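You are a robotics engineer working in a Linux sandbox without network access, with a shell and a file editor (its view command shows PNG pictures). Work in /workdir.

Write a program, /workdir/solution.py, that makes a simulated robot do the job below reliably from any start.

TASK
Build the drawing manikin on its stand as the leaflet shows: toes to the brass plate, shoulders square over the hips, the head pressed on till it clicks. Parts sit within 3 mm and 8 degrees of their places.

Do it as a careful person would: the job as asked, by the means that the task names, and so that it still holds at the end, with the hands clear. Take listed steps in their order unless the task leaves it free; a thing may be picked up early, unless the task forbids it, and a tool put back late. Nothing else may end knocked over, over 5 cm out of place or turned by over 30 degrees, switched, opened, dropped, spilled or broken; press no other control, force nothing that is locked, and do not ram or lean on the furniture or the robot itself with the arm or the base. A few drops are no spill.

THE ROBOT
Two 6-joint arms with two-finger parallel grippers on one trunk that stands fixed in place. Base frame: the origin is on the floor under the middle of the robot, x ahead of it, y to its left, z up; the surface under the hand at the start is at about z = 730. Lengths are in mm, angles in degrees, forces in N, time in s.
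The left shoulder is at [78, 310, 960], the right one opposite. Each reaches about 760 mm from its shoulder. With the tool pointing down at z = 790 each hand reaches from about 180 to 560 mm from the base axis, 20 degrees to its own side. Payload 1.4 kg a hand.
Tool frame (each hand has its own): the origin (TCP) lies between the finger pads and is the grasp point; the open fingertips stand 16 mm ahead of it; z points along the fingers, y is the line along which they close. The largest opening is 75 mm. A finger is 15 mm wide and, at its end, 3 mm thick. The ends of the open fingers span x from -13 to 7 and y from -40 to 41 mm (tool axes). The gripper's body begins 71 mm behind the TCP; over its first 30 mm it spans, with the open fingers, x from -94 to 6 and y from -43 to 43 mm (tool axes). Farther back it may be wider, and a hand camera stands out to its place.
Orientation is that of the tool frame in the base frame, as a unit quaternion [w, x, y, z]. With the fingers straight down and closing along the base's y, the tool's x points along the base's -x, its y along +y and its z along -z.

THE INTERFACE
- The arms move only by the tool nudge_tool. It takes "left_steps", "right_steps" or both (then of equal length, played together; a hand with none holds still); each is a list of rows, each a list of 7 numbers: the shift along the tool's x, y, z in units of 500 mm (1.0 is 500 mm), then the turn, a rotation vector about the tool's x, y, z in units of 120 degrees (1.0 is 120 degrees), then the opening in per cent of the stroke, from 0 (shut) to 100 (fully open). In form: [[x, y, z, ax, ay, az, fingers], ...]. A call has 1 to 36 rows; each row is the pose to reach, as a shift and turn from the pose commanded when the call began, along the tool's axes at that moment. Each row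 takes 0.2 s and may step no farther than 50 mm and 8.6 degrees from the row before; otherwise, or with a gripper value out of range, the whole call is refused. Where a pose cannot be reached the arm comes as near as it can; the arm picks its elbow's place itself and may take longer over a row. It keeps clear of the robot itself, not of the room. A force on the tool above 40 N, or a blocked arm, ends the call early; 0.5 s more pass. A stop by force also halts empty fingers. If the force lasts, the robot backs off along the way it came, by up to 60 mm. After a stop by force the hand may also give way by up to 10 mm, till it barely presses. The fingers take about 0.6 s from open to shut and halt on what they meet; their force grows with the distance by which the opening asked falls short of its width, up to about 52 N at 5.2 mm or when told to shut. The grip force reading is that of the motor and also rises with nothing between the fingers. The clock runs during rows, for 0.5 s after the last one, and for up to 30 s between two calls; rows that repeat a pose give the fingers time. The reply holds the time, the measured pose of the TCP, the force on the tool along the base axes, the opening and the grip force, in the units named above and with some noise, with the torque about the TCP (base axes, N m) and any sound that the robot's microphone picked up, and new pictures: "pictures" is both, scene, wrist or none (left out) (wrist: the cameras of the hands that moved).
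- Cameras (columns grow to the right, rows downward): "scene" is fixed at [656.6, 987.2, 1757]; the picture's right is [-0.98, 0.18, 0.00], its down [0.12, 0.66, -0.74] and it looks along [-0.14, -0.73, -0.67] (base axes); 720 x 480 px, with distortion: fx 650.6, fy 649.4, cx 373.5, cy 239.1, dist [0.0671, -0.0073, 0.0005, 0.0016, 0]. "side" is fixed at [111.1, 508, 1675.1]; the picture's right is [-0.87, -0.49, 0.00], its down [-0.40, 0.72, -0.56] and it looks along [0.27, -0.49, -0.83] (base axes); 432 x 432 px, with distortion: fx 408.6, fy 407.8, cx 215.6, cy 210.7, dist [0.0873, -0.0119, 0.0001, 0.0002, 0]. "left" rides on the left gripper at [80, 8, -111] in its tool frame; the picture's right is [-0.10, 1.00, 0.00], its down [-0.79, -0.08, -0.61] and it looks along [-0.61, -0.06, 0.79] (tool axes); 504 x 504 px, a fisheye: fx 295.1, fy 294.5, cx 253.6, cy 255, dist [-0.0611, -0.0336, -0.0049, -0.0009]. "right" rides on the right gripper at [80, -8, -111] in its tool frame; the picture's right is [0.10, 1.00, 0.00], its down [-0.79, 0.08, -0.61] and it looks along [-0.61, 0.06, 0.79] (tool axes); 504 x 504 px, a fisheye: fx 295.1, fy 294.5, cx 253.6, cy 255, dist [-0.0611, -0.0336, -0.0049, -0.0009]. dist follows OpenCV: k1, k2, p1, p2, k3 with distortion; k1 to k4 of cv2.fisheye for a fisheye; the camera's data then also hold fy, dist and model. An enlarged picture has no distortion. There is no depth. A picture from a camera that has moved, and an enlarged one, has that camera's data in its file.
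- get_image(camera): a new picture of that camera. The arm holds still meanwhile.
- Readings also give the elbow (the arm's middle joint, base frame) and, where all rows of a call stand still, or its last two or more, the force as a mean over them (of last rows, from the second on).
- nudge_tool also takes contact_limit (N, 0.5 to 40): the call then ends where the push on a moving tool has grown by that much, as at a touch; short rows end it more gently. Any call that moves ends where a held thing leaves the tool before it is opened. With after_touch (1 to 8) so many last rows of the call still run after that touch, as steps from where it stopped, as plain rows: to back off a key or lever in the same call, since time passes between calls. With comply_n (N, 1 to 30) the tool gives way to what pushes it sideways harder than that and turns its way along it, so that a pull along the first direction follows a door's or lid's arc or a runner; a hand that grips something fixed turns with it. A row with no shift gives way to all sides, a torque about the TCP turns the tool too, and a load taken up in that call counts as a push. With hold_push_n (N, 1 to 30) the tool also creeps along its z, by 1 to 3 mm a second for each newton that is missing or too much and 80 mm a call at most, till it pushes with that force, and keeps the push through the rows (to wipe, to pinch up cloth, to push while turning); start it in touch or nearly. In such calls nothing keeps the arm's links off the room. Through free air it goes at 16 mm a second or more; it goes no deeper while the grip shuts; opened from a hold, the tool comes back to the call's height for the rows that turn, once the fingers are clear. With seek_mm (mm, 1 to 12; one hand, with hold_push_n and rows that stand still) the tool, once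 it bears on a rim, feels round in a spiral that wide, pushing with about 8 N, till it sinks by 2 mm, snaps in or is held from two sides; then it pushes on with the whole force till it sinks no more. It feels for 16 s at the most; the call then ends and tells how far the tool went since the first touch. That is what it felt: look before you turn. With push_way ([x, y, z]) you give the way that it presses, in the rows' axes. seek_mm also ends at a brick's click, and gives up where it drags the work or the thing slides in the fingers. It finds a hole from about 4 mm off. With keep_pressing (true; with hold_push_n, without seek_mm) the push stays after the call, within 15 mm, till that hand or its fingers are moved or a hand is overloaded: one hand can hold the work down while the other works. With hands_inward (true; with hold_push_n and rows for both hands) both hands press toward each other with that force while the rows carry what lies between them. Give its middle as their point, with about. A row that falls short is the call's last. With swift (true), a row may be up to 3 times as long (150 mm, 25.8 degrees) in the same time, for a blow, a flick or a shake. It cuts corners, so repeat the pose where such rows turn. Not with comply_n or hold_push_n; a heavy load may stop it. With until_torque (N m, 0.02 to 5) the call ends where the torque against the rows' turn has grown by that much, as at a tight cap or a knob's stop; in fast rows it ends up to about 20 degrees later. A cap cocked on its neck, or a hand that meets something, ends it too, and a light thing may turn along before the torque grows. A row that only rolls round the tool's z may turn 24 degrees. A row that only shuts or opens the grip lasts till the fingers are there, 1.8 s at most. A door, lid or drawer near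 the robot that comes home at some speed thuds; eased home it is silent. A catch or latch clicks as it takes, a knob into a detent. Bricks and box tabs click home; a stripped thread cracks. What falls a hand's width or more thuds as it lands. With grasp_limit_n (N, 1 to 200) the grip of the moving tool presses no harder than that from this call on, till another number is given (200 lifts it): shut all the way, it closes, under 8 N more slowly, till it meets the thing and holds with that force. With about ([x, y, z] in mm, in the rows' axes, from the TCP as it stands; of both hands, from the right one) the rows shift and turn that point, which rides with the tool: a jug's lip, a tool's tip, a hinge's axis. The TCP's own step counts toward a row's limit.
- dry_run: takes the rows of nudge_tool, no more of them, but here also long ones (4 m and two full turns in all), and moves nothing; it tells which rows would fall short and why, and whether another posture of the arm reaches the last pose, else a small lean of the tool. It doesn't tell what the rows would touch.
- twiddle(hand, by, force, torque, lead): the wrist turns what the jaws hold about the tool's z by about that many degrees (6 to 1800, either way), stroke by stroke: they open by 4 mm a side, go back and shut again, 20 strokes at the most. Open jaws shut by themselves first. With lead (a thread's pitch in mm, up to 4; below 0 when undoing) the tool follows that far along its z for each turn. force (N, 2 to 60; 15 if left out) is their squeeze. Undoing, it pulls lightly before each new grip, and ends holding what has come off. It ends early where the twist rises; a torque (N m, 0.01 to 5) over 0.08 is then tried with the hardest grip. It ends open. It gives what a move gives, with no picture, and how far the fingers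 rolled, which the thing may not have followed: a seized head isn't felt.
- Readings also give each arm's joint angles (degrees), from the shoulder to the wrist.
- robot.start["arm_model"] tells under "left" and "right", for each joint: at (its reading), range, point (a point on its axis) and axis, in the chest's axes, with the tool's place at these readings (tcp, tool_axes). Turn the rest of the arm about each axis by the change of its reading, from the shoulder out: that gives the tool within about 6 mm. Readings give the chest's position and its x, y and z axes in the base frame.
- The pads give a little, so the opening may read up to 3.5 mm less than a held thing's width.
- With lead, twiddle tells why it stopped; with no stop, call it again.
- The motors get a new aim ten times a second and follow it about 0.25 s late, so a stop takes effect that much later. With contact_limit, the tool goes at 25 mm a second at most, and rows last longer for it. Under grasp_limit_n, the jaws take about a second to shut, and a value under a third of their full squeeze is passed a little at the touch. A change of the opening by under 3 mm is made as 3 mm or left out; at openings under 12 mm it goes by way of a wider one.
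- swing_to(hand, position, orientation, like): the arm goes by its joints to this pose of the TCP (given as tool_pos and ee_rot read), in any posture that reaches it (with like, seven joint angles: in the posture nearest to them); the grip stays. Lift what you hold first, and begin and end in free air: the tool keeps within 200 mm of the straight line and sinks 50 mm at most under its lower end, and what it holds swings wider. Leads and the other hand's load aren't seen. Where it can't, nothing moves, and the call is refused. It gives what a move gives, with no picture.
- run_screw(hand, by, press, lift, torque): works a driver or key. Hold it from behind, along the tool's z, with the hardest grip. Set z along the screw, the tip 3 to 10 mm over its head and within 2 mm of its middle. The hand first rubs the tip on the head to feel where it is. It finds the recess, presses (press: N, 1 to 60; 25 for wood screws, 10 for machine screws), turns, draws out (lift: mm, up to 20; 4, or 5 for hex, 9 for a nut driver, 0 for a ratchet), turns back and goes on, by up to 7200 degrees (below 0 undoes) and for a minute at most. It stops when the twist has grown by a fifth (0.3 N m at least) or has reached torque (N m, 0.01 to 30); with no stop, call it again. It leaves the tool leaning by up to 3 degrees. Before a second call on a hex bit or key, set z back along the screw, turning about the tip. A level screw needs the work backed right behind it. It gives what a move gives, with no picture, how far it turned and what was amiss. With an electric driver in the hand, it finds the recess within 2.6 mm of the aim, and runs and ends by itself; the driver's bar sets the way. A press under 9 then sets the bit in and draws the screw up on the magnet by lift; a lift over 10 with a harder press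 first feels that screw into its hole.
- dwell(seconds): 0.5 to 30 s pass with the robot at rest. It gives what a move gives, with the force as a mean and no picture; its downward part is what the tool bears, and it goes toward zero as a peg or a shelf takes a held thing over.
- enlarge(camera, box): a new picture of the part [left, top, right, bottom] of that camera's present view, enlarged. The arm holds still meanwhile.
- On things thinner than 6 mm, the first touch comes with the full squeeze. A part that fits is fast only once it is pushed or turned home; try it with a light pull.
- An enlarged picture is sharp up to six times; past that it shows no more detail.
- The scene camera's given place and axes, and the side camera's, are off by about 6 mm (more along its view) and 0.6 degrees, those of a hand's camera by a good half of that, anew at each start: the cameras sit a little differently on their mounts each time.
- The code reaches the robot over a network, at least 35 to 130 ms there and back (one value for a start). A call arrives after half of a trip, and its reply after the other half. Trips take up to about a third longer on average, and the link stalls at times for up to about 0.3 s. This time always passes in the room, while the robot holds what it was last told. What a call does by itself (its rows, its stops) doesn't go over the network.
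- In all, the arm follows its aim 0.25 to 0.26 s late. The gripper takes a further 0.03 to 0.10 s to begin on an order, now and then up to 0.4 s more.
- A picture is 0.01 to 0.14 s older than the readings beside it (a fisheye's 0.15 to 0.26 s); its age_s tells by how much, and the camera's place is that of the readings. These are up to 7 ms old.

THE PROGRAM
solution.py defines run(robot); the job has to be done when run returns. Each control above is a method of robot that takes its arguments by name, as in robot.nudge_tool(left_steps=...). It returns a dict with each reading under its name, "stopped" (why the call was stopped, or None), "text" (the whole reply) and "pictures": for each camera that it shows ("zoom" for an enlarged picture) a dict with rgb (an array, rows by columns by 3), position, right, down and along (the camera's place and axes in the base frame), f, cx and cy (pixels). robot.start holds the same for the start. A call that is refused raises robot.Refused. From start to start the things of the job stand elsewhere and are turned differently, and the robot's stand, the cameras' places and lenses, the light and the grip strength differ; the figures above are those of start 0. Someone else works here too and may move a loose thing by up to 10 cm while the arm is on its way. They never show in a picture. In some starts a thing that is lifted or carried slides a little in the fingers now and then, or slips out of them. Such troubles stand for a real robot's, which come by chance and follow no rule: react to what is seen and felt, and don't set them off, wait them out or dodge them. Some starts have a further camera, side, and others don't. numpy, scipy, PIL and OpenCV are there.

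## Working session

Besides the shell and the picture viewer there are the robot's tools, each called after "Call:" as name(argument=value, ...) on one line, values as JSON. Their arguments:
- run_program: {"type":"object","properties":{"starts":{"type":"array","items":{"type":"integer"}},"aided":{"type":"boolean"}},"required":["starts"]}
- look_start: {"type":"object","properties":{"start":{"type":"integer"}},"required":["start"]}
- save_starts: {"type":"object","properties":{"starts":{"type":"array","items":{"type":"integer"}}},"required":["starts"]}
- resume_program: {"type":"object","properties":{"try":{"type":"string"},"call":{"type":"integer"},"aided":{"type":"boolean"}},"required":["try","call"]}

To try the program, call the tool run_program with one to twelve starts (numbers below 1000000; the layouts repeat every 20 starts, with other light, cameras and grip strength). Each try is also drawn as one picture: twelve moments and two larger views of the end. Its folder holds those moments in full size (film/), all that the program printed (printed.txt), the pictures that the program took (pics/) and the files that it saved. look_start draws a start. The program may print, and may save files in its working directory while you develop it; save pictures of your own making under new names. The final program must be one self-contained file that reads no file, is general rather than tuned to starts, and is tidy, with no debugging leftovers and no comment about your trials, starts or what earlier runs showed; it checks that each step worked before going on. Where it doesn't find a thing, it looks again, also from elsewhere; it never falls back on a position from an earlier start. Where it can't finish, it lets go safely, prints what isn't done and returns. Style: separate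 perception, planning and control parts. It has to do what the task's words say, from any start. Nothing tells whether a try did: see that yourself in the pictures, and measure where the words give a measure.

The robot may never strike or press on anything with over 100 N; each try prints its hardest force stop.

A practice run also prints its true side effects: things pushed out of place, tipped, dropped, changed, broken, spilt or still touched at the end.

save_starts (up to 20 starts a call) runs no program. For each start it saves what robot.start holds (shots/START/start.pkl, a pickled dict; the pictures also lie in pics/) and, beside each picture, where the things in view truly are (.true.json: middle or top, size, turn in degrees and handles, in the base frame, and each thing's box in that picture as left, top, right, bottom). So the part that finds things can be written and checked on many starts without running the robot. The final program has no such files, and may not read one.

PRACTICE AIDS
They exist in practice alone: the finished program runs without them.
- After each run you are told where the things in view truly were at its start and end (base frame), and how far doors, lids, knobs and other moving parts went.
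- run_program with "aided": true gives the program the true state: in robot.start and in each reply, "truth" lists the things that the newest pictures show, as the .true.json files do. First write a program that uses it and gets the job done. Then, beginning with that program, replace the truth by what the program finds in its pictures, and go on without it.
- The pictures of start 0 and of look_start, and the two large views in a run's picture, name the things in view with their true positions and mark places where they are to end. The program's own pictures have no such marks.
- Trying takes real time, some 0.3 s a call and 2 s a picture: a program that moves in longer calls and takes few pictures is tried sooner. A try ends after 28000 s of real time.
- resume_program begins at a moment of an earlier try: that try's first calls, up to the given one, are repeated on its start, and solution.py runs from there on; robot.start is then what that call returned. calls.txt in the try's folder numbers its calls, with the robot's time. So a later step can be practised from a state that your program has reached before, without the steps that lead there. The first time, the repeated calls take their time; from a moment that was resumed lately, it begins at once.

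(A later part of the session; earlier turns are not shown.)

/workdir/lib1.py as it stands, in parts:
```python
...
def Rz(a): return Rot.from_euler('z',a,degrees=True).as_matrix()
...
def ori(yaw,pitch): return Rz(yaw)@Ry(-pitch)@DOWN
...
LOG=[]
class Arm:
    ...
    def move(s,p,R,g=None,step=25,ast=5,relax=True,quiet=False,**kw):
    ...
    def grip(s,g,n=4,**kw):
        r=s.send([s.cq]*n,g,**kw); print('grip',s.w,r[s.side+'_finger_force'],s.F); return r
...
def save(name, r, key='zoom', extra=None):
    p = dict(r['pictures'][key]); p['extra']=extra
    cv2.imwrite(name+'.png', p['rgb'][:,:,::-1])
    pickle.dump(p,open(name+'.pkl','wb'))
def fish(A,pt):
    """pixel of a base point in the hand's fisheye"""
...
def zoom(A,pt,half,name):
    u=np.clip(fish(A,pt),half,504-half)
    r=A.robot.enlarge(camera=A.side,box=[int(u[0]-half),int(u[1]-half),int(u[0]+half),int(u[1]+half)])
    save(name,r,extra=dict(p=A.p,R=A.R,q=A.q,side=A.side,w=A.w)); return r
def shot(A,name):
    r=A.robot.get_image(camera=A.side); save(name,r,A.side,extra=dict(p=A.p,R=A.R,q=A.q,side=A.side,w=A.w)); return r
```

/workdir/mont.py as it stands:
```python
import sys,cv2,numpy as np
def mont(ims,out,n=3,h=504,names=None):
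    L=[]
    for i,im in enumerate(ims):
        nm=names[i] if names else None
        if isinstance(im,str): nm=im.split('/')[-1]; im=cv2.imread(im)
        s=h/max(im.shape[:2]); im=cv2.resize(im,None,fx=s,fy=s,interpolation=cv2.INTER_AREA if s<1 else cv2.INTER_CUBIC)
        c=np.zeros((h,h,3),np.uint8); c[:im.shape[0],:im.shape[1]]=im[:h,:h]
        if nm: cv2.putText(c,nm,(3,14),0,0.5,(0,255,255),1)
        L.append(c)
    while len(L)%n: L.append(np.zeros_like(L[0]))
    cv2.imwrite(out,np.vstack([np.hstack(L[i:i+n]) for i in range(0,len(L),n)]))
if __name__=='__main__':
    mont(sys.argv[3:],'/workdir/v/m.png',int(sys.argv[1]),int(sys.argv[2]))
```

Call:
run_program(starts=[1,2])

```text
start 1: the program ran to its end; ended at 249 s after 224 calls; force stops 0; side effects: none; picture: runs/006_start1/film.png
truly, at the start (base frame, mm): manikin shin middle [544.0, 136.0, 792.0], turned -90.0 degrees; manikin thigh middle [555.0, 199.0, 788.0], turned -90.0 degrees; manikin upper arm middle [455.0, 136.0, 776.0], turned -90.0 degrees; manikin forearm middle [455.0, 201.0, 770.0], turned -90.0 degrees; manikin hand middle [455.0, 266.0, 764.0], turned -90.0 degrees; manikin shin middle [544.0, -94.0, 792.0], turned -90.0 degrees; manikin thigh middle [555.0, -157.0, 788.0], turned -90.0 degrees; manikin upper arm middle [455.0, -94.0, 776.0], turned -90.0 degrees; manikin forearm middle [455.0, -159.0, 770.0], turned -90.0 degrees; manikin hand middle [455.0, -224.0, 764.0], turned -90.0 degrees; manikin hips middle [555.0, 276.0, 777.0], turned -90.0 degrees; manikin waist middle [373.0, 171.0, 751.0], turned -90.0 degrees; manikin chest middle [555.0, -264.0, 785.0], turned -90.0 degrees; manikin head middle [373.0, -129.0, 764.0], turned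 180.0 degrees; rinsing cup middle [375.0, 441.0, 763.0], turned -90.0 degrees; clamp knob middle [365.0, 536.0, 750.0], turned 180.0 degrees
truly, at the end (base frame, mm): manikin shin middle [544.0, 136.0, 792.0], turned -90.0 degrees; manikin thigh middle [555.0, 199.0, 788.0], turned -90.0 degrees; manikin upper arm middle [455.0, 136.0, 776.0], turned -90.0 degrees; manikin forearm middle [455.0, 201.0, 770.0], turned -90.0 degrees; manikin hand middle [455.0, 266.0, 764.0], turned -90.0 degrees; manikin shin middle [544.0, -94.0, 792.0], turned -90.0 degrees; manikin thigh middle [555.0, -157.0, 788.0], turned -90.0 degrees; manikin upper arm middle [455.0, -94.0, 776.0], turned -90.0 degrees; manikin forearm middle [455.0, -159.0, 770.0], turned -90.0 degrees; manikin hand middle [455.0, -224.0, 764.0], turned -90.0 degrees; manikin hips middle [555.0, 276.0, 777.0], turned -90.0 degrees; manikin waist middle [373.0, 171.0, 751.0], turned -90.0 degrees; manikin chest middle [555.0, -264.0, 785.0], turned -90.0 degrees; manikin head middle [373.0, -129.0, 764.0], turned 180.0 degrees; rinsing cup middle [375.0, 441.0, 763.0], turned -90.0 degrees; clamp knob middle [365.0, 536.0, 750.0], turned 180.0 degrees
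right to [500.  21. 900.] err [-2.1 -2.4 -1.5] qerr [-0.05 -0.31  0.59  0.18  0.13  0.24] F [0.4 0.2 0.3] w 75.1
right to [500.  21. 900.] err [-1.7 -2.1 -1.1] qerr [-0.03 -0.27  0.47  0.19  0.16  0.13] F [-1.8 -1.   0.4] w 75.1
right to [ 500.   21. 1080.] err [ 0.1  0.2 -6.4] qerr [ 0.02  0.31  0.59 -0.3  -0.03 -0.27] F [0.6 0.6 0.4] w 75.1
right to [ 500.   21. 1080.] err [ 0.  -0.2 -6.7] qerr [-0.01  0.33  0.57 -0.18 -0.04 -0.26] F [-3.4 -2.7 -3.9] w 75.1

start 2: the program ran to its end; ended at 266 s after 224 calls; force stops 0; side effects: none; picture: runs/006_start2/film.png
truly, at the start (base frame, mm): manikin shin middle [544.0, 136.0, 792.0], turned -90.0 degrees; manikin thigh middle [555.0, 199.0, 788.0], turned -90.0 degrees; manikin upper arm middle [455.0, 136.0, 776.0], turned -90.0 degrees; manikin forearm middle [455.0, 201.0, 770.0], turned -90.0 degrees; manikin hand middle [455.0, 266.0, 764.0], turned -90.0 degrees; manikin shin middle [544.0, -94.0, 792.0], turned -90.0 degrees; manikin thigh middle [555.0, -157.0, 788.0], turned -90.0 degrees; manikin upper arm middle [455.0, -94.0, 776.0], turned -90.0 degrees; manikin forearm middle [455.0, -159.0, 770.0], turned -90.0 degrees; manikin hand middle [455.0, -224.0, 764.0], turned -90.0 degrees; manikin hips middle [555.0, 276.0, 777.0], turned -90.0 degrees; manikin waist middle [373.0, 171.0, 751.0], turned -90.0 degrees; manikin chest middle [555.0, -264.0, 785.0], turned -90.0 degrees; manikin head middle [373.0, -129.0, 764.0], turned 180.0 degrees; rinsing cup middle [375.0, 441.0, 763.0], turned -90.0 degrees; clamp knob middle [365.0, 536.0, 750.0], turned 180.0 degrees
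truly, at the end (base frame, mm): manikin shin middle [544.0, 136.0, 792.0], turned -90.0 degrees; manikin thigh middle [555.0, 199.0, 788.0], turned -90.0 degrees; manikin upper arm middle [455.0, 136.0, 776.0], turned -90.0 degrees; manikin forearm middle [455.0, 201.0, 770.0], turned -90.0 degrees; manikin hand middle [455.0, 266.0, 764.0], turned -90.0 degrees; manikin shin middle [544.0, -94.0, 792.0], turned -90.0 degrees; manikin thigh middle [555.0, -157.0, 788.0], turned -90.0 degrees; manikin upper arm middle [455.0, -94.0, 776.0], turned -90.0 degrees; manikin forearm middle [455.0, -159.0, 770.0], turned -90.0 degrees; manikin hand middle [455.0, -224.0, 764.0], turned -90.0 degrees; manikin hips middle [555.0, 276.0, 777.0], turned -90.0 degrees; manikin waist middle [373.0, 171.0, 751.0], turned -90.0 degrees; manikin chest middle [555.0, -264.0, 785.0], turned -90.0 degrees; manikin head middle [373.0, -129.0, 764.0], turned 180.0 degrees; rinsing cup middle [375.0, 441.0, 763.0], turned -90.0 degrees; clamp knob middle [365.0, 536.0, 750.0], turned 180.0 degrees
right to [500.  21. 900.] err [-0.9 -2.2 -2. ] qerr [-0.1   0.1  -0.07  0.65  0.16  0.16] F [1.5 1.8 1.4] w 75.0
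right to [500.  21. 900.] err [ 0.9 -0.7 -0.3] qerr [-0.07  0.09 -0.06 -0.03  0.17  0.14] F [ 1.1  0.1 -0.5] w 75.0
right to [ 500.   21. 1080.] err [-0.1  1.2 -4.5] qerr [ 0.15  0.17  0.68 -0.65  0.23  0.32] F [-0.3  0.  -1.5] w 75.0
right to [ 500.   21. 1080.] err [ 0.1  0.5 -4.6] qerr [ 0.05  0.13  0.71 -0.63  0.11  0.26] F [-0.4 -0.1 -0.7] w 75.0
```

```bash
cd /workdir; cat > plot.py <<'EOF'
import numpy as np, cv2
COL=[(200,0,0),(0,0,220),(0,150,0),(0,140,220),(180,0,180),(0,0,0),(160,160,0),(120,120,120)]
def panel(series,title='',xl=None,yl=None,w=480,h=360,line=False):
    im=np.full((h,w,3),255,np.uint8)
    X=np.concatenate([np.asarray(s[0],float) for s in series]);Y=np.concatenate([np.asarray(s[1],float) for s in series])
    xl=xl or (X.min(),X.max()+1e-9); yl=yl or (Y.min(),Y.max()+1e-9)
    fx=lambda x:int(40+(x-xl[0])/(xl[1]-xl[0])*(w-50)); fy=lambda y:int(h-20-(y-yl[0])/(yl[1]-yl[0])*(h-40))
    def ticks(l):
        st=10**np.floor(np.log10((l[1]-l[0])/4)); st*= 5 if (l[1]-l[0])/st>20 else 2 if (l[1]-l[0])/st>10 else 1
        return np.arange(np.ceil(l[0]/st),np.floor(l[1]/st)+1)*st
    for t in ticks(xl): cv2.line(im,(fx(t),20),(fx(t),h-20),(225,)*3 if abs(t)>1e-9 else (150,)*3); cv2.putText(im,f'{t:g}',(fx(t)-10,h-5),0,.35,(0,0,0))
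    for t in ticks(yl): cv2.line(im,(40,fy(t)),(w-10,fy(t)),(225,)*3 if abs(t)>1e-9 else (150,)*3); cv2.putText(im,f'{t:.3g}',(2,fy(t)+3),0,.35,(0,0,0))
    for i,s in enumerate(series):
        pts=[(fx(x),fy(y)) for x,y in zip(s[0],s[1]) if np.isfinite(x+y) and abs(x)<1e6 and abs(y)<1e6]
        for p in pts: cv2.circle(im,p,1 if line or len(pts)>500 else 2,COL[i%8],-1)
        if line:
            for a,b in zip(pts,pts[1:]): cv2.line(im,a,b,COL[i%8],1)
    cv2.putText(im,title,(45,14),0,.45,(0,0,0))
    return im
def grid(P,n,out='/workdir/v/p.png'):
    P=list(P)
    while len(P)%n: P.append(np.full_like(P[0],255))
    cv2.imwrite(out,np.vstack([np.hstack(P[i:i+n]) for i in range(0,len(P),n)]))
EOF
python3 -c "
import pickle,numpy as np
from plot import *
P=[]
for n in [1,2]:
  for j in range(6):
    S=[]
    for st in [1,2]:
        L=[l for l in pickle.load(open(f'runs/006_start{st}/log.pkl','rb')) if 'tag' in l]
        for LL in (L[:110],L[110:]):
            LL=[l for l in LL if l['tag'][1]==n]
            S.append(([l['tag'][2][j] for l in LL],[(l['q']-l['q0'])[j] for l in LL]))
    P.append(panel(S,f'J{j+1} n={n}'))
grid(P,3)
"
```

```text
(no output)
```

View /workdir/v/p.png

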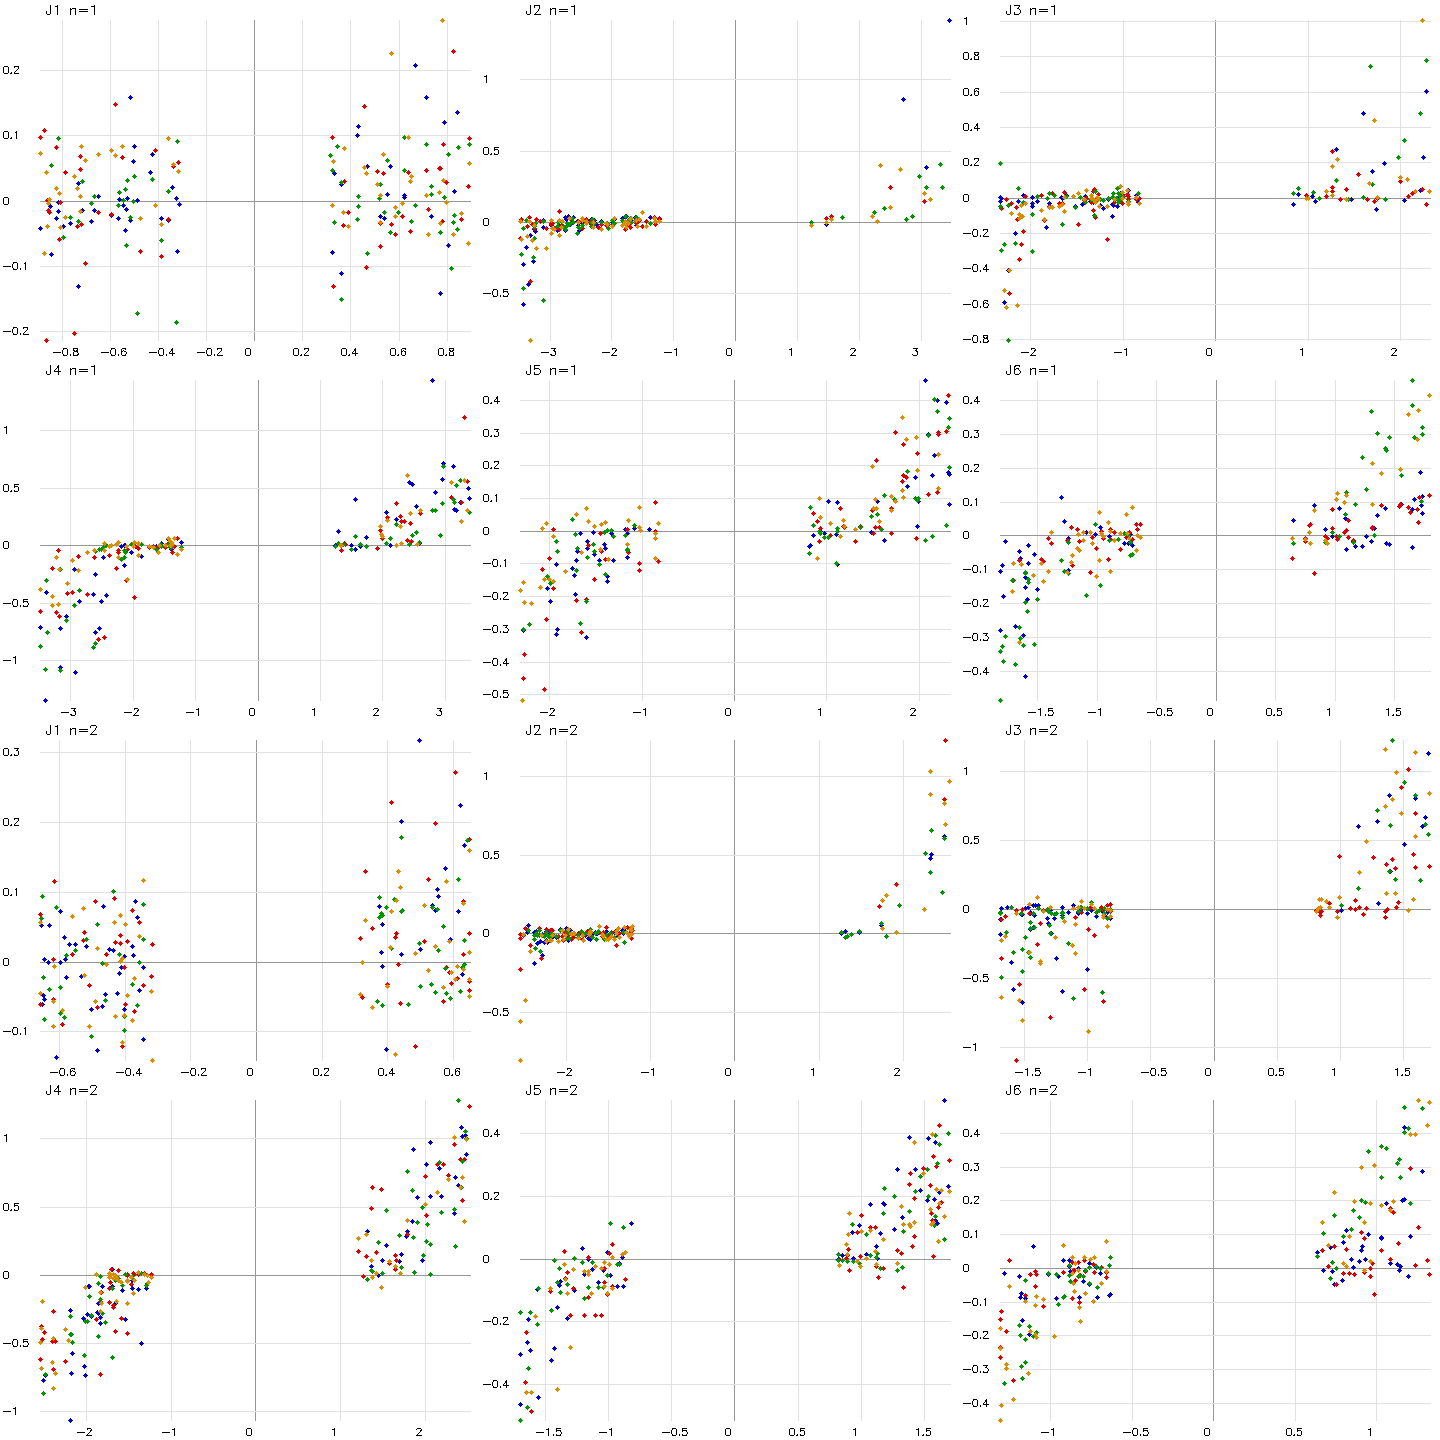

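```bash
cd /workdir; cat >> lib1.py <<'EOF'
PARTS={'shinL':(555,136,100),'thighL':(555,199,92),'upperL':(455,136,69),'foreL':(455,201,56),'handL':(455,266,44),'hips':(555,276,70),'waist':(373,171,18),
'shinR':(555,-94,100),'thighR':(555,-157,92),'upperR':(455,-94,69),'foreR':(455,-159,56),'handR':(455,-224,44),'chest':(555,-264,86),'head':(373,-129,44),'stand':(520,21,36)}
RAD={'chest':54,'hips':33,'stand':62,'shinL':34,'shinR':34}
def campose(A,c,yaw,pitch):
    R=ori(yaw,pitch); sg=1 if A.side=='left' else -1
    return np.array(c)-R@np.array([80,8*sg,-111.]),R
def zoompart(A,nm,name):
    x,y,h=PARTS[nm]; r=RAD.get(nm,16)
    U=np.array([fish(A,[x+r*np.cos(a),y+r*np.sin(a),742+z]) for a in np.arange(8)*np.pi/4 for z in (0,h)])
    c=(U.max(0)+U.min(0))/2; half=max(36,(U.max(0)-U.min(0)).max()/2+14)
    u=np.clip(c,half,504-half)
    r=A.robot.enlarge(camera=A.side,box=[int(u[0]-half),int(u[1]-half),int(u[0]+half),int(u[1]+half)])
    save(name,r,extra=dict(p=A.p,R=A.R,q=A.q,side=A.side,w=A.w,part=nm)); return r
EOF
cat kin0.py lib1.py > solution.py; cat >> solution.py <<'EOF'
def run(robot):
    A=Arm(robot,'right'); B=Arm(robot,'left')
    def visit(A,views,pre):
        for i,(c,yaw,pitch,parts) in enumerate(views):
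            p,R=campose(A,c,yaw,pitch)
            if A.p[2]<930: A.move([A.p[0],A.p[1],940],A.R)
            A.move([p[0],p[1],max(p[2],940)],R)
            A.move(p,R)
            shot(A,f'{pre}{i}_full')
            for nm in parts: zoompart(A,nm,f'{pre}{i}_{nm}')
        A.move([A.p[0],A.p[1],960],A.R)
    visit(A,[([400,-290,810],5,70,['chest']),
             ([555,-420,820],90,60,['chest']),
             ([400,-190,825],10,70,['thighR','shinR']),
             ([320,-225,800],10,60,['handR','foreR','upperR']),
             ([455,-360,810],90,55,['handR']),
             ([260,-170,800],20,55,['head']),
             ([500,-250,950],10,35,['chest','handR']),
             ([390,-30,830],25,65,['stand']),
             ([440,-20,950],25,40,['stand','shinR']),
             ([510,-110,870],85,55,['stand','shinL']),
             ],'R')
    A.move([330,-300,980],ori(0,30))
    visit(B,[([400,310,800],-10,70,['hips']),
             ([500,265,950],-10,35,['hips','handL']),
             ([270,215,800],-20,45,['waist']),
             ([400,100,825],-10,70,['shinL']),
             ([480,230,860],-70,55,['shinL','stand']),
             ],'L')
    B.move([380,150,1000],ori(-70,60))
    A.move([430,-60,1000],ori(0,45))
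    shot(B,'G0'); zoom(B,A.p-A.R[:,2]*60,130,'G1')
    A.grip(30)
    A.move([430,-60,1000],ori(70,80))
    shot(B,'G2'); zoom(B,A.p-A.R[:,2]*60,130,'G3')
    A.move([430,-60,1000],ori(20,45)@Rz(-80))
    shot(B,'G4'); zoom(B,A.p-A.R[:,2]*60,130,'G5')
    B.move([330,300,980],ori(0,30))
    p,R=campose(A,[420,-270,950],0,50); A.move(p,R,g=100)
    shot(A,'leaf0')
    for i,pt in enumerate([[650,-130,790],[650,-220,790],[650,-310,790],[650,-390,790]]): zoom(A,pt,65,f'leaf{i+1}')
    pickle.dump(LOG,open('log.pkl','wb'))
EOF
```

```text
(no output)
```

Call:
run_program(starts=[1])

```text
start 1: the program ran to its end; ended at 149 s after 102 calls; force stops 0; side effects: none; picture: runs/007_start1/film.png
truly, at the start (base frame, mm): manikin shin middle [544.0, 136.0, 792.0], turned -90.0 degrees; manikin thigh middle [555.0, 199.0, 788.0], turned -90.0 degrees; manikin upper arm middle [455.0, 136.0, 776.0], turned -90.0 degrees; manikin forearm middle [455.0, 201.0, 770.0], turned -90.0 degrees; manikin hand middle [455.0, 266.0, 764.0], turned -90.0 degrees; manikin shin middle [544.0, -94.0, 792.0], turned -90.0 degrees; manikin thigh middle [555.0, -157.0, 788.0], turned -90.0 degrees; manikin upper arm middle [455.0, -94.0, 776.0], turned -90.0 degrees; manikin forearm middle [455.0, -159.0, 770.0], turned -90.0 degrees; manikin hand middle [455.0, -224.0, 764.0], turned -90.0 degrees; manikin hips middle [555.0, 276.0, 777.0], turned -90.0 degrees; manikin waist middle [373.0, 171.0, 751.0], turned -90.0 degrees; manikin chest middle [555.0, -264.0, 785.0], turned -90.0 degrees; manikin head middle [373.0, -129.0, 764.0], turned 180.0 degrees; rinsing cup middle [375.0, 441.0, 763.0], turned -90.0 degrees; clamp knob middle [365.0, 536.0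, 750.0], turned 180.0 degrees
truly, at the end (base frame, mm): manikin shin middle [544.0, 136.0, 792.0], turned -90.0 degrees; manikin thigh middle [555.0, 199.0, 788.0], turned -90.0 degrees; manikin upper arm middle [455.0, 136.0, 776.0], turned -90.0 degrees; manikin forearm middle [455.0, 201.0, 770.0], turned -90.0 degrees; manikin hand middle [455.0, 266.0, 764.0], turned -90.0 degrees; manikin shin middle [544.0, -94.0, 792.0], turned -90.0 degrees; manikin thigh middle [555.0, -157.0, 788.0], turned -90.0 degrees; manikin upper arm middle [455.0, -94.0, 776.0], turned -90.0 degrees; manikin forearm middle [455.0, -159.0, 770.0], turned -90.0 degrees; manikin hand middle [455.0, -224.0, 764.0], turned -90.0 degrees; manikin hips middle [555.0, 276.0, 777.0], turned -90.0 degrees; manikin waist middle [373.0, 171.0, 751.0], turned -90.0 degrees; manikin chest middle [555.0, -264.0, 785.0], turned -90.0 degrees; manikin head middle [373.0, -129.0, 764.0], turned 180.0 degrees; manikin leaflet middle [762.0, -231.0, 863.0], turned -90.0 degrees; rinsing cup middle [375.0, 441.0, 763.0], turned -90.0 degrees
 0.27  0.2   0.01 -0.06] F [ 0.2 -0.1 -0.3] w 75.1
left to [528.28 279.26 837.21] err [-1.78  1.54 -4.21] qerr [-0.22  0.21 -0.1   0.9  -0.09 -0.08] F [-0.3 -0.2  0.3] w 75.1
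left to [526.5 280.8 940. ] err [-1.5  0.  -0.7] qerr [ 0.04 -0.18  0.54 -0.47  0.09 -0.04] F [-1.4 -0.4 -0.5] w 75.1
left to [625.85 234.69 940.  ] err [-0.15  2.31  2.5 ] qerr [-0.22 -0.59  0.64 -0.41 -0.08 -0.36] F [-4.7  0.3 -1.5] w 75.1
left to [625.85 234.69 904.96] err [1.05 2.11 3.44] qerr [-0.23 -0.03 -0.64  0.46 -0.11 -0.28] F [ 2.2 -0.5  0.7] w 75.1
left to [626.9 236.8 940. ] err [-0.7  0.7  2.6] qerr [-0.05 -0.62  0.62 -0.29  0.02 -0.  ] F [-7.7  1.4 -3. ] w 75.1
left to [394.18 161.29 940.  ] err [-0.68  0.21  0.3 ] qerr [ 0.08 -0.22  0.18 -0.06  0.12 -0.06] F [0.9 0.1 0. ] w 75.1
left to [394.18 161.29 778.08] err [-5.78  1.01 -2.98] qerr [ 0.36 -0.1   0.69  0.26  0.34  0.16] F [-0.9  0.5  0.3] w 75.1
left to [388.4 162.3 940. ] err [-2.5  1.8 -0.6] qerr [-0.17 -0.79  0.94 -0.39 -0.21 -0.26] F [-2.7  1.4 -0.7] w 75.1
left to [528.28  69.26 940.  ] err [-3.18  1.24 -2.2 ] qerr [ 0.13 -0.36  0.43  0.67  0.14 -0.17] F [-3.1  2.1  0.2] w 75.1
left to [528.28  69.26 862.21] err [-1.68 -0.06 -0.21] qerr [ 0.19 -0.29  0.02  0.77  0.25 -0.09] F [ 0.3 -0.1 -0.3] w 75.1
left to [526.6  69.2 940. ] err [ 0.9  1.  -4.4] qerr [-0.18  0.57 -0.18  0.19 -0.17 -0.14] F [ 0.4 -0.2 -0.8] w 75.1
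left to [519.27  98.7  940.  ] err [-2.37 -0.   -2.  ] qerr [ 0.04 -0.14  0.57 -0.16  0.03  0.57] F [-2.5  0.7 -1.3] w 75.1
left to [519.27  98.7  861.87] err [-1.27 -1.    0.53] qerr [ 0.15 -0.09 -0.1   0.4   0.07  0.28] F [-0.1  0.1  0.9] w 75.1
left to [518.   97.7 960. ] err [-2.   0.  -6.2] qerr [ 0.08  0.2   0.88 -0.53  0.09  0.05] F [ 0.5  0.5 -0.9] w 75.1
left to [ 380.  150. 1000.] err [ 0.5 -0.3  0.8] qerr [ 0.04 -0.07  0.01 -0.31  0.06  0.47] F [-0.9 -1.2 -1.3] w 75.1
right to [ 430.  -60. 1000.] err [-0.9 -1.2 -4.5] qerr [-0.07  0.24  0.44 -0.06 -0.16 -0.39] F [-2.3 -3.  -1.9] w 75.1
grip 22.9 0.0 [-2.1 -1.7 -1.1]
right to [ 430.  -60. 1000.] err [-0.3  0.9 -2. ] qerr [ 0.23  0.14  0.22 -0.25  0.45  0.25] F [-0.7  0.3 -0.1] w 22.9
right to [ 430.  -60. 1000.] err [-2.5 -0.6 -5.4] qerr [ 0.05  0.12  0.56  0.12 -0.32  0.29] F [-0.7 -0.9 -1.2] w 22.9
left to [330. 300. 980.] err [-3.2 -1.  -5.7] qerr [ 0.2   0.3   0.75  0.06 -0.18 -0.53] F [-0.8 -0.7 -2. ] w 75.1
right to [ 556.45 -262.    939.93] err [-3.25 -0.4  -2.53] qerr [ 0.12 -0.26  0.67  0.05  0.27 -0.44] F [-2.7  0.2 -1.7] w 75.1
```

```bash
cd /workdir/runs/007_start1; python3 ../../mont.py 4 504 R0_chest.png R1_chest.png R6_chest.png R2_thighR.png R2_shinR.png R3_handR.png R4_handR.png R6_handR.png R3_foreR.png R3_upperR.png R5_head.png R7_stand.png; cp ../../v/m.png ../../v/a.png;  python3 ../../mont.py 4 504 R8_stand.png R8_shinR.png R9_stand.png R9_shinL.png L0_hips.png L1_hips.png L1_handL.png L2_waist.png L3_shinL.png L4_shinL.png L4_stand.png leaf0.png
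```

```text
(no output)
```

View /workdir/v/a.png

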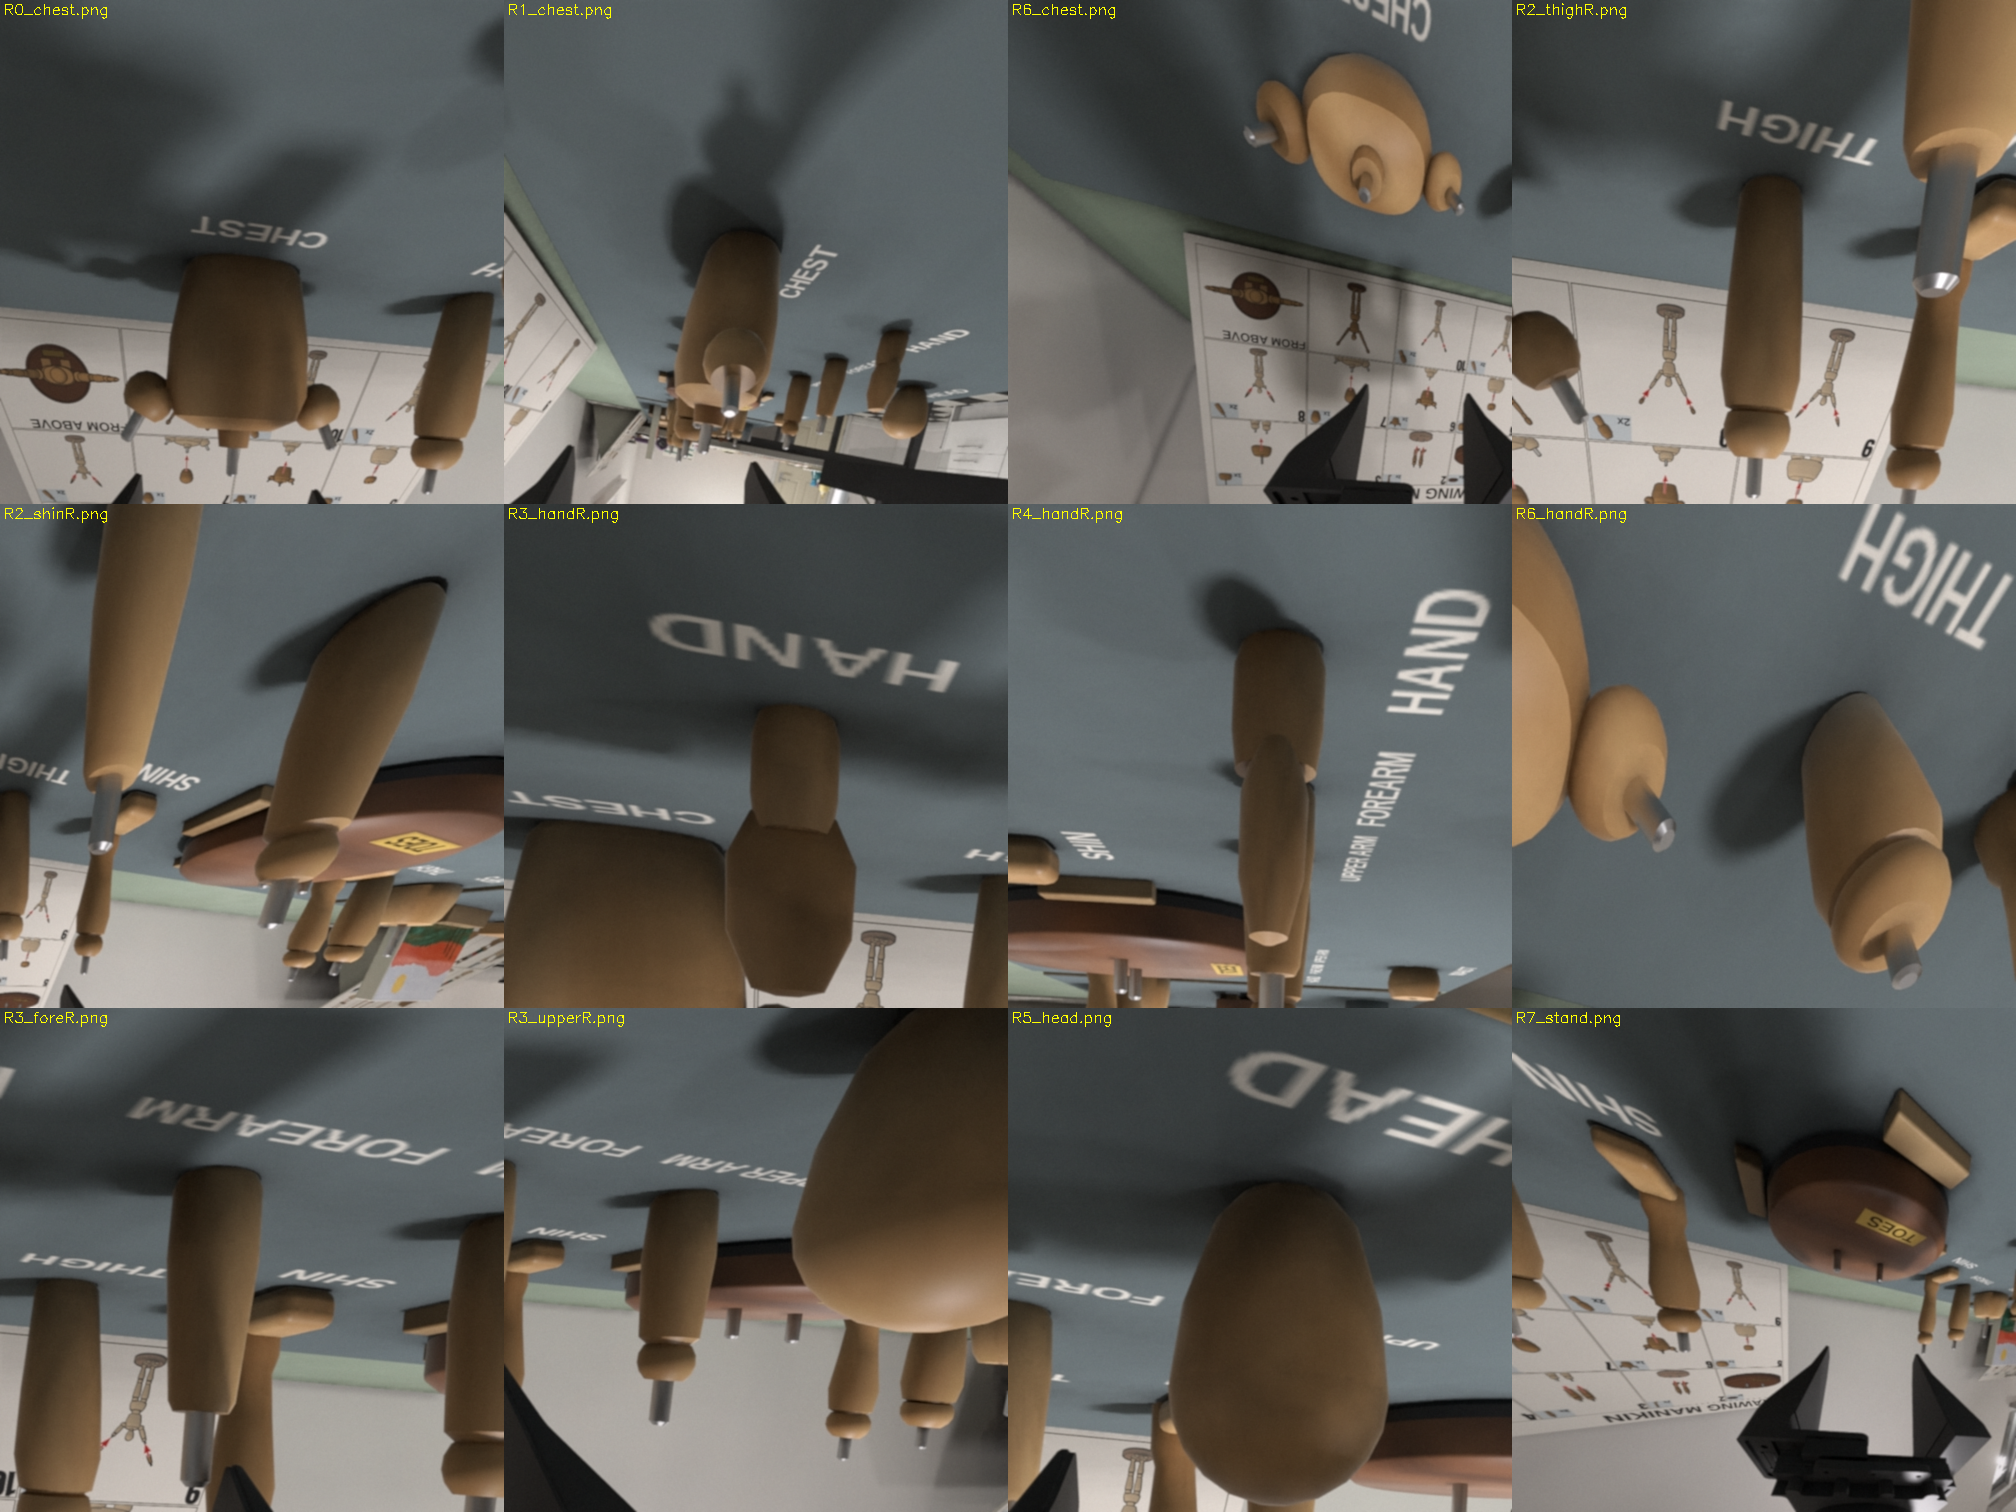

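View /workdir/v/m.png

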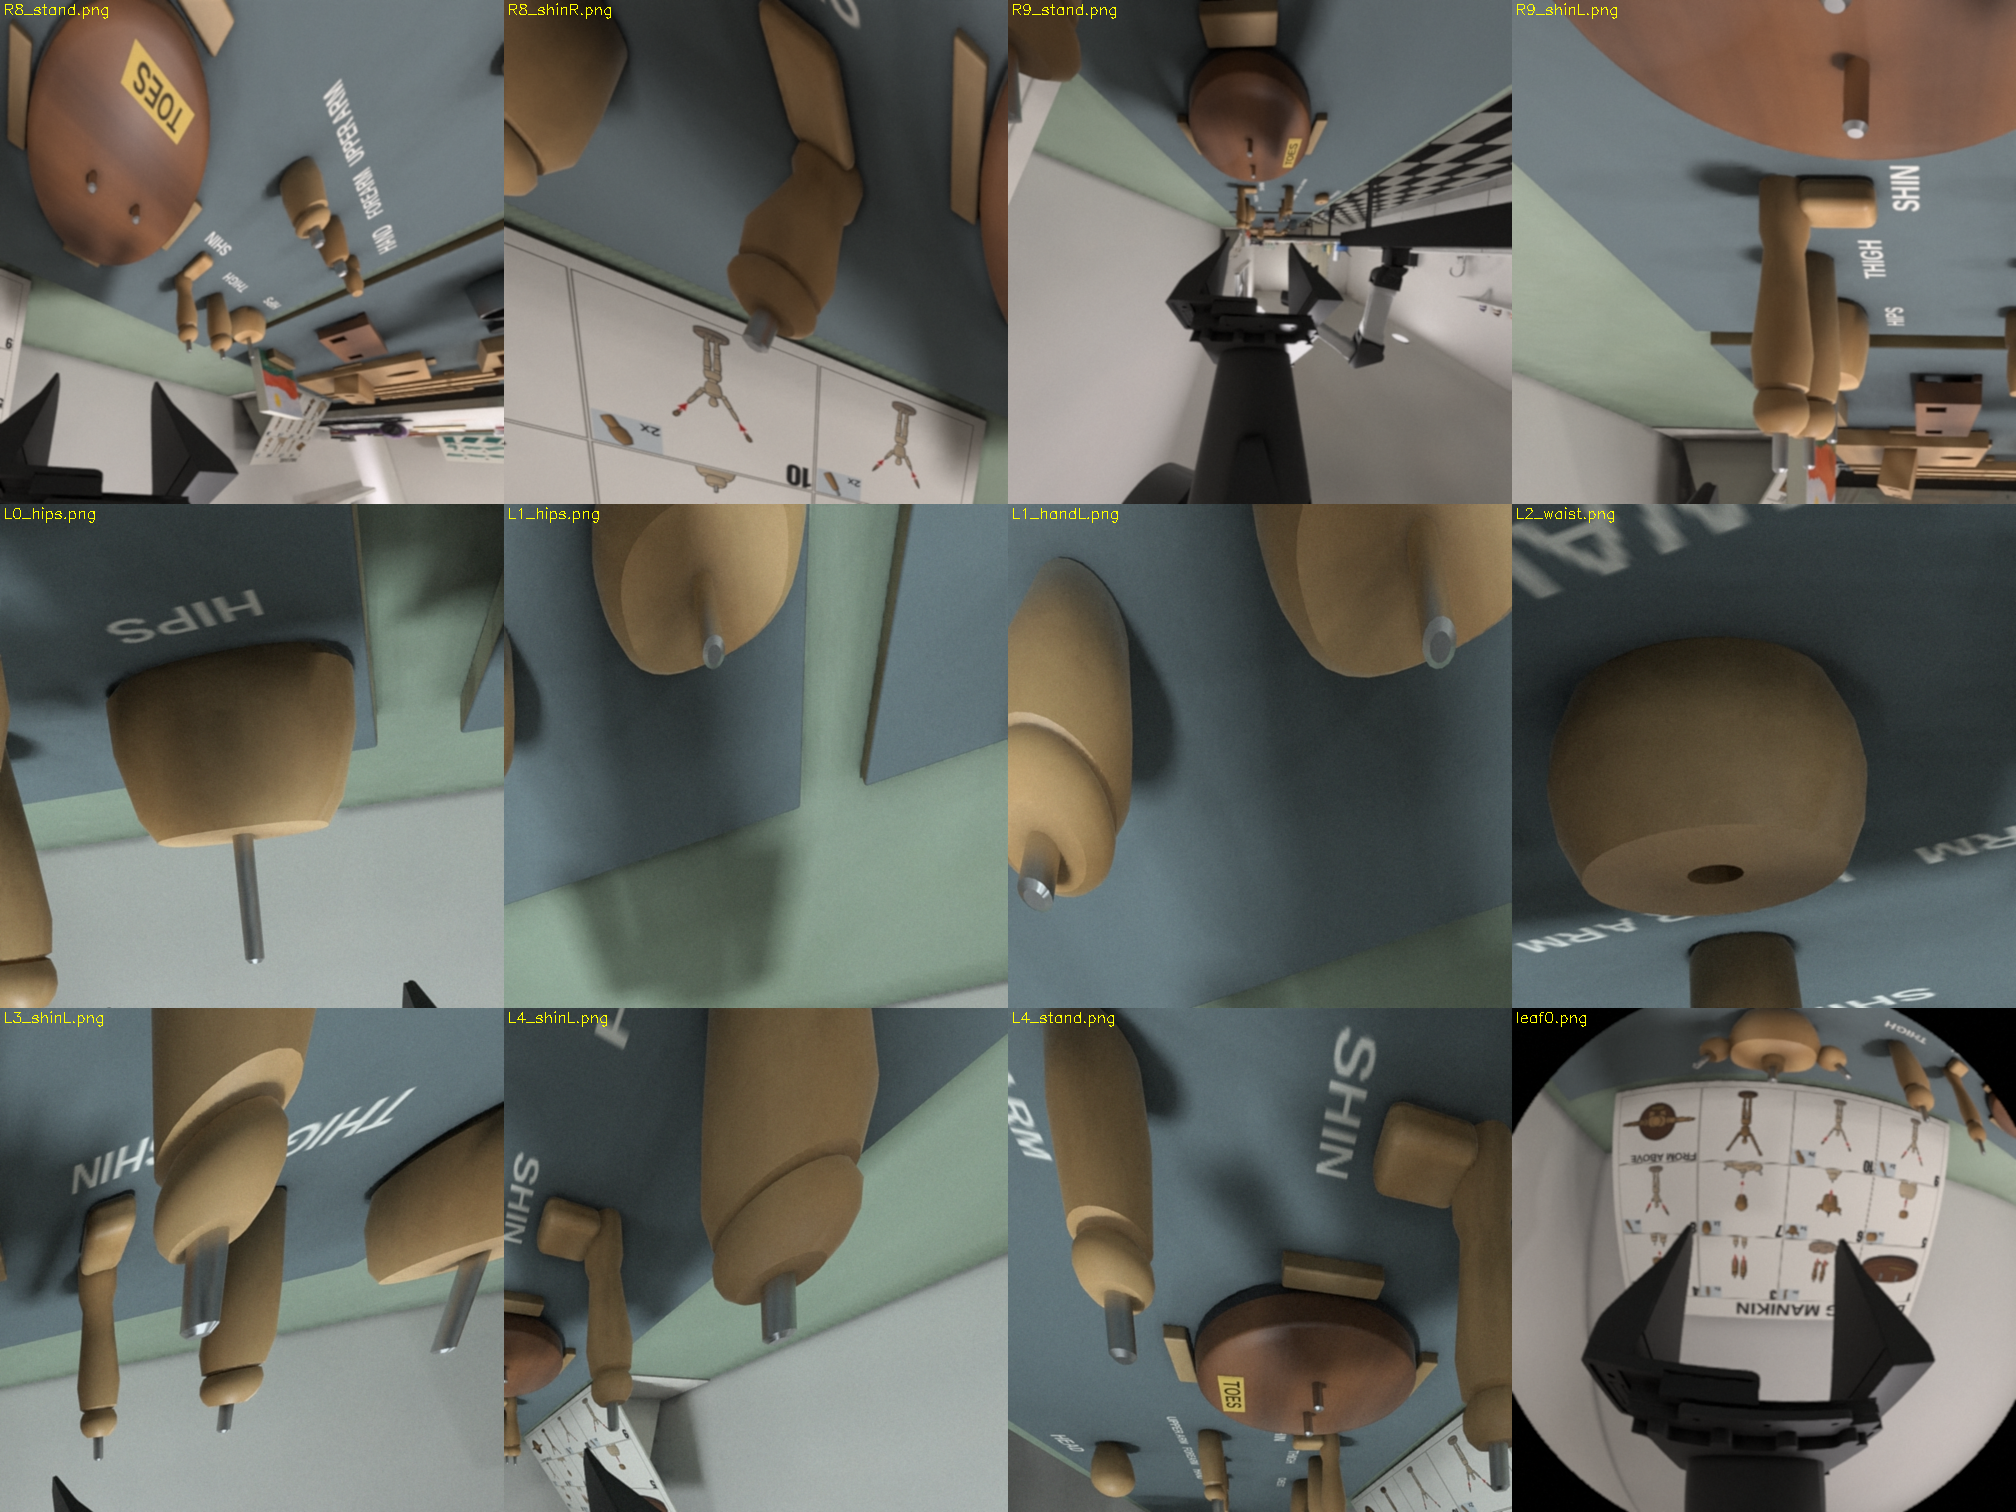

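```bash
cd /workdir/runs/007_start1; python3 ../../mont.py 3 640 G1.png G3.png G5.png G0.png G2.png G4.png; cp ../../v/m.png ../../v/a.png; python3 -c "
import cv2,sys
sys.path.insert(0,'/workdir')
from mont import mont
mont([cv2.imread(f'leaf{i}.png')[::-1,::-1].copy() for i in (1,2,3,4)],'/workdir/v/m.png',2,800)"
```

```text
(no output)
```

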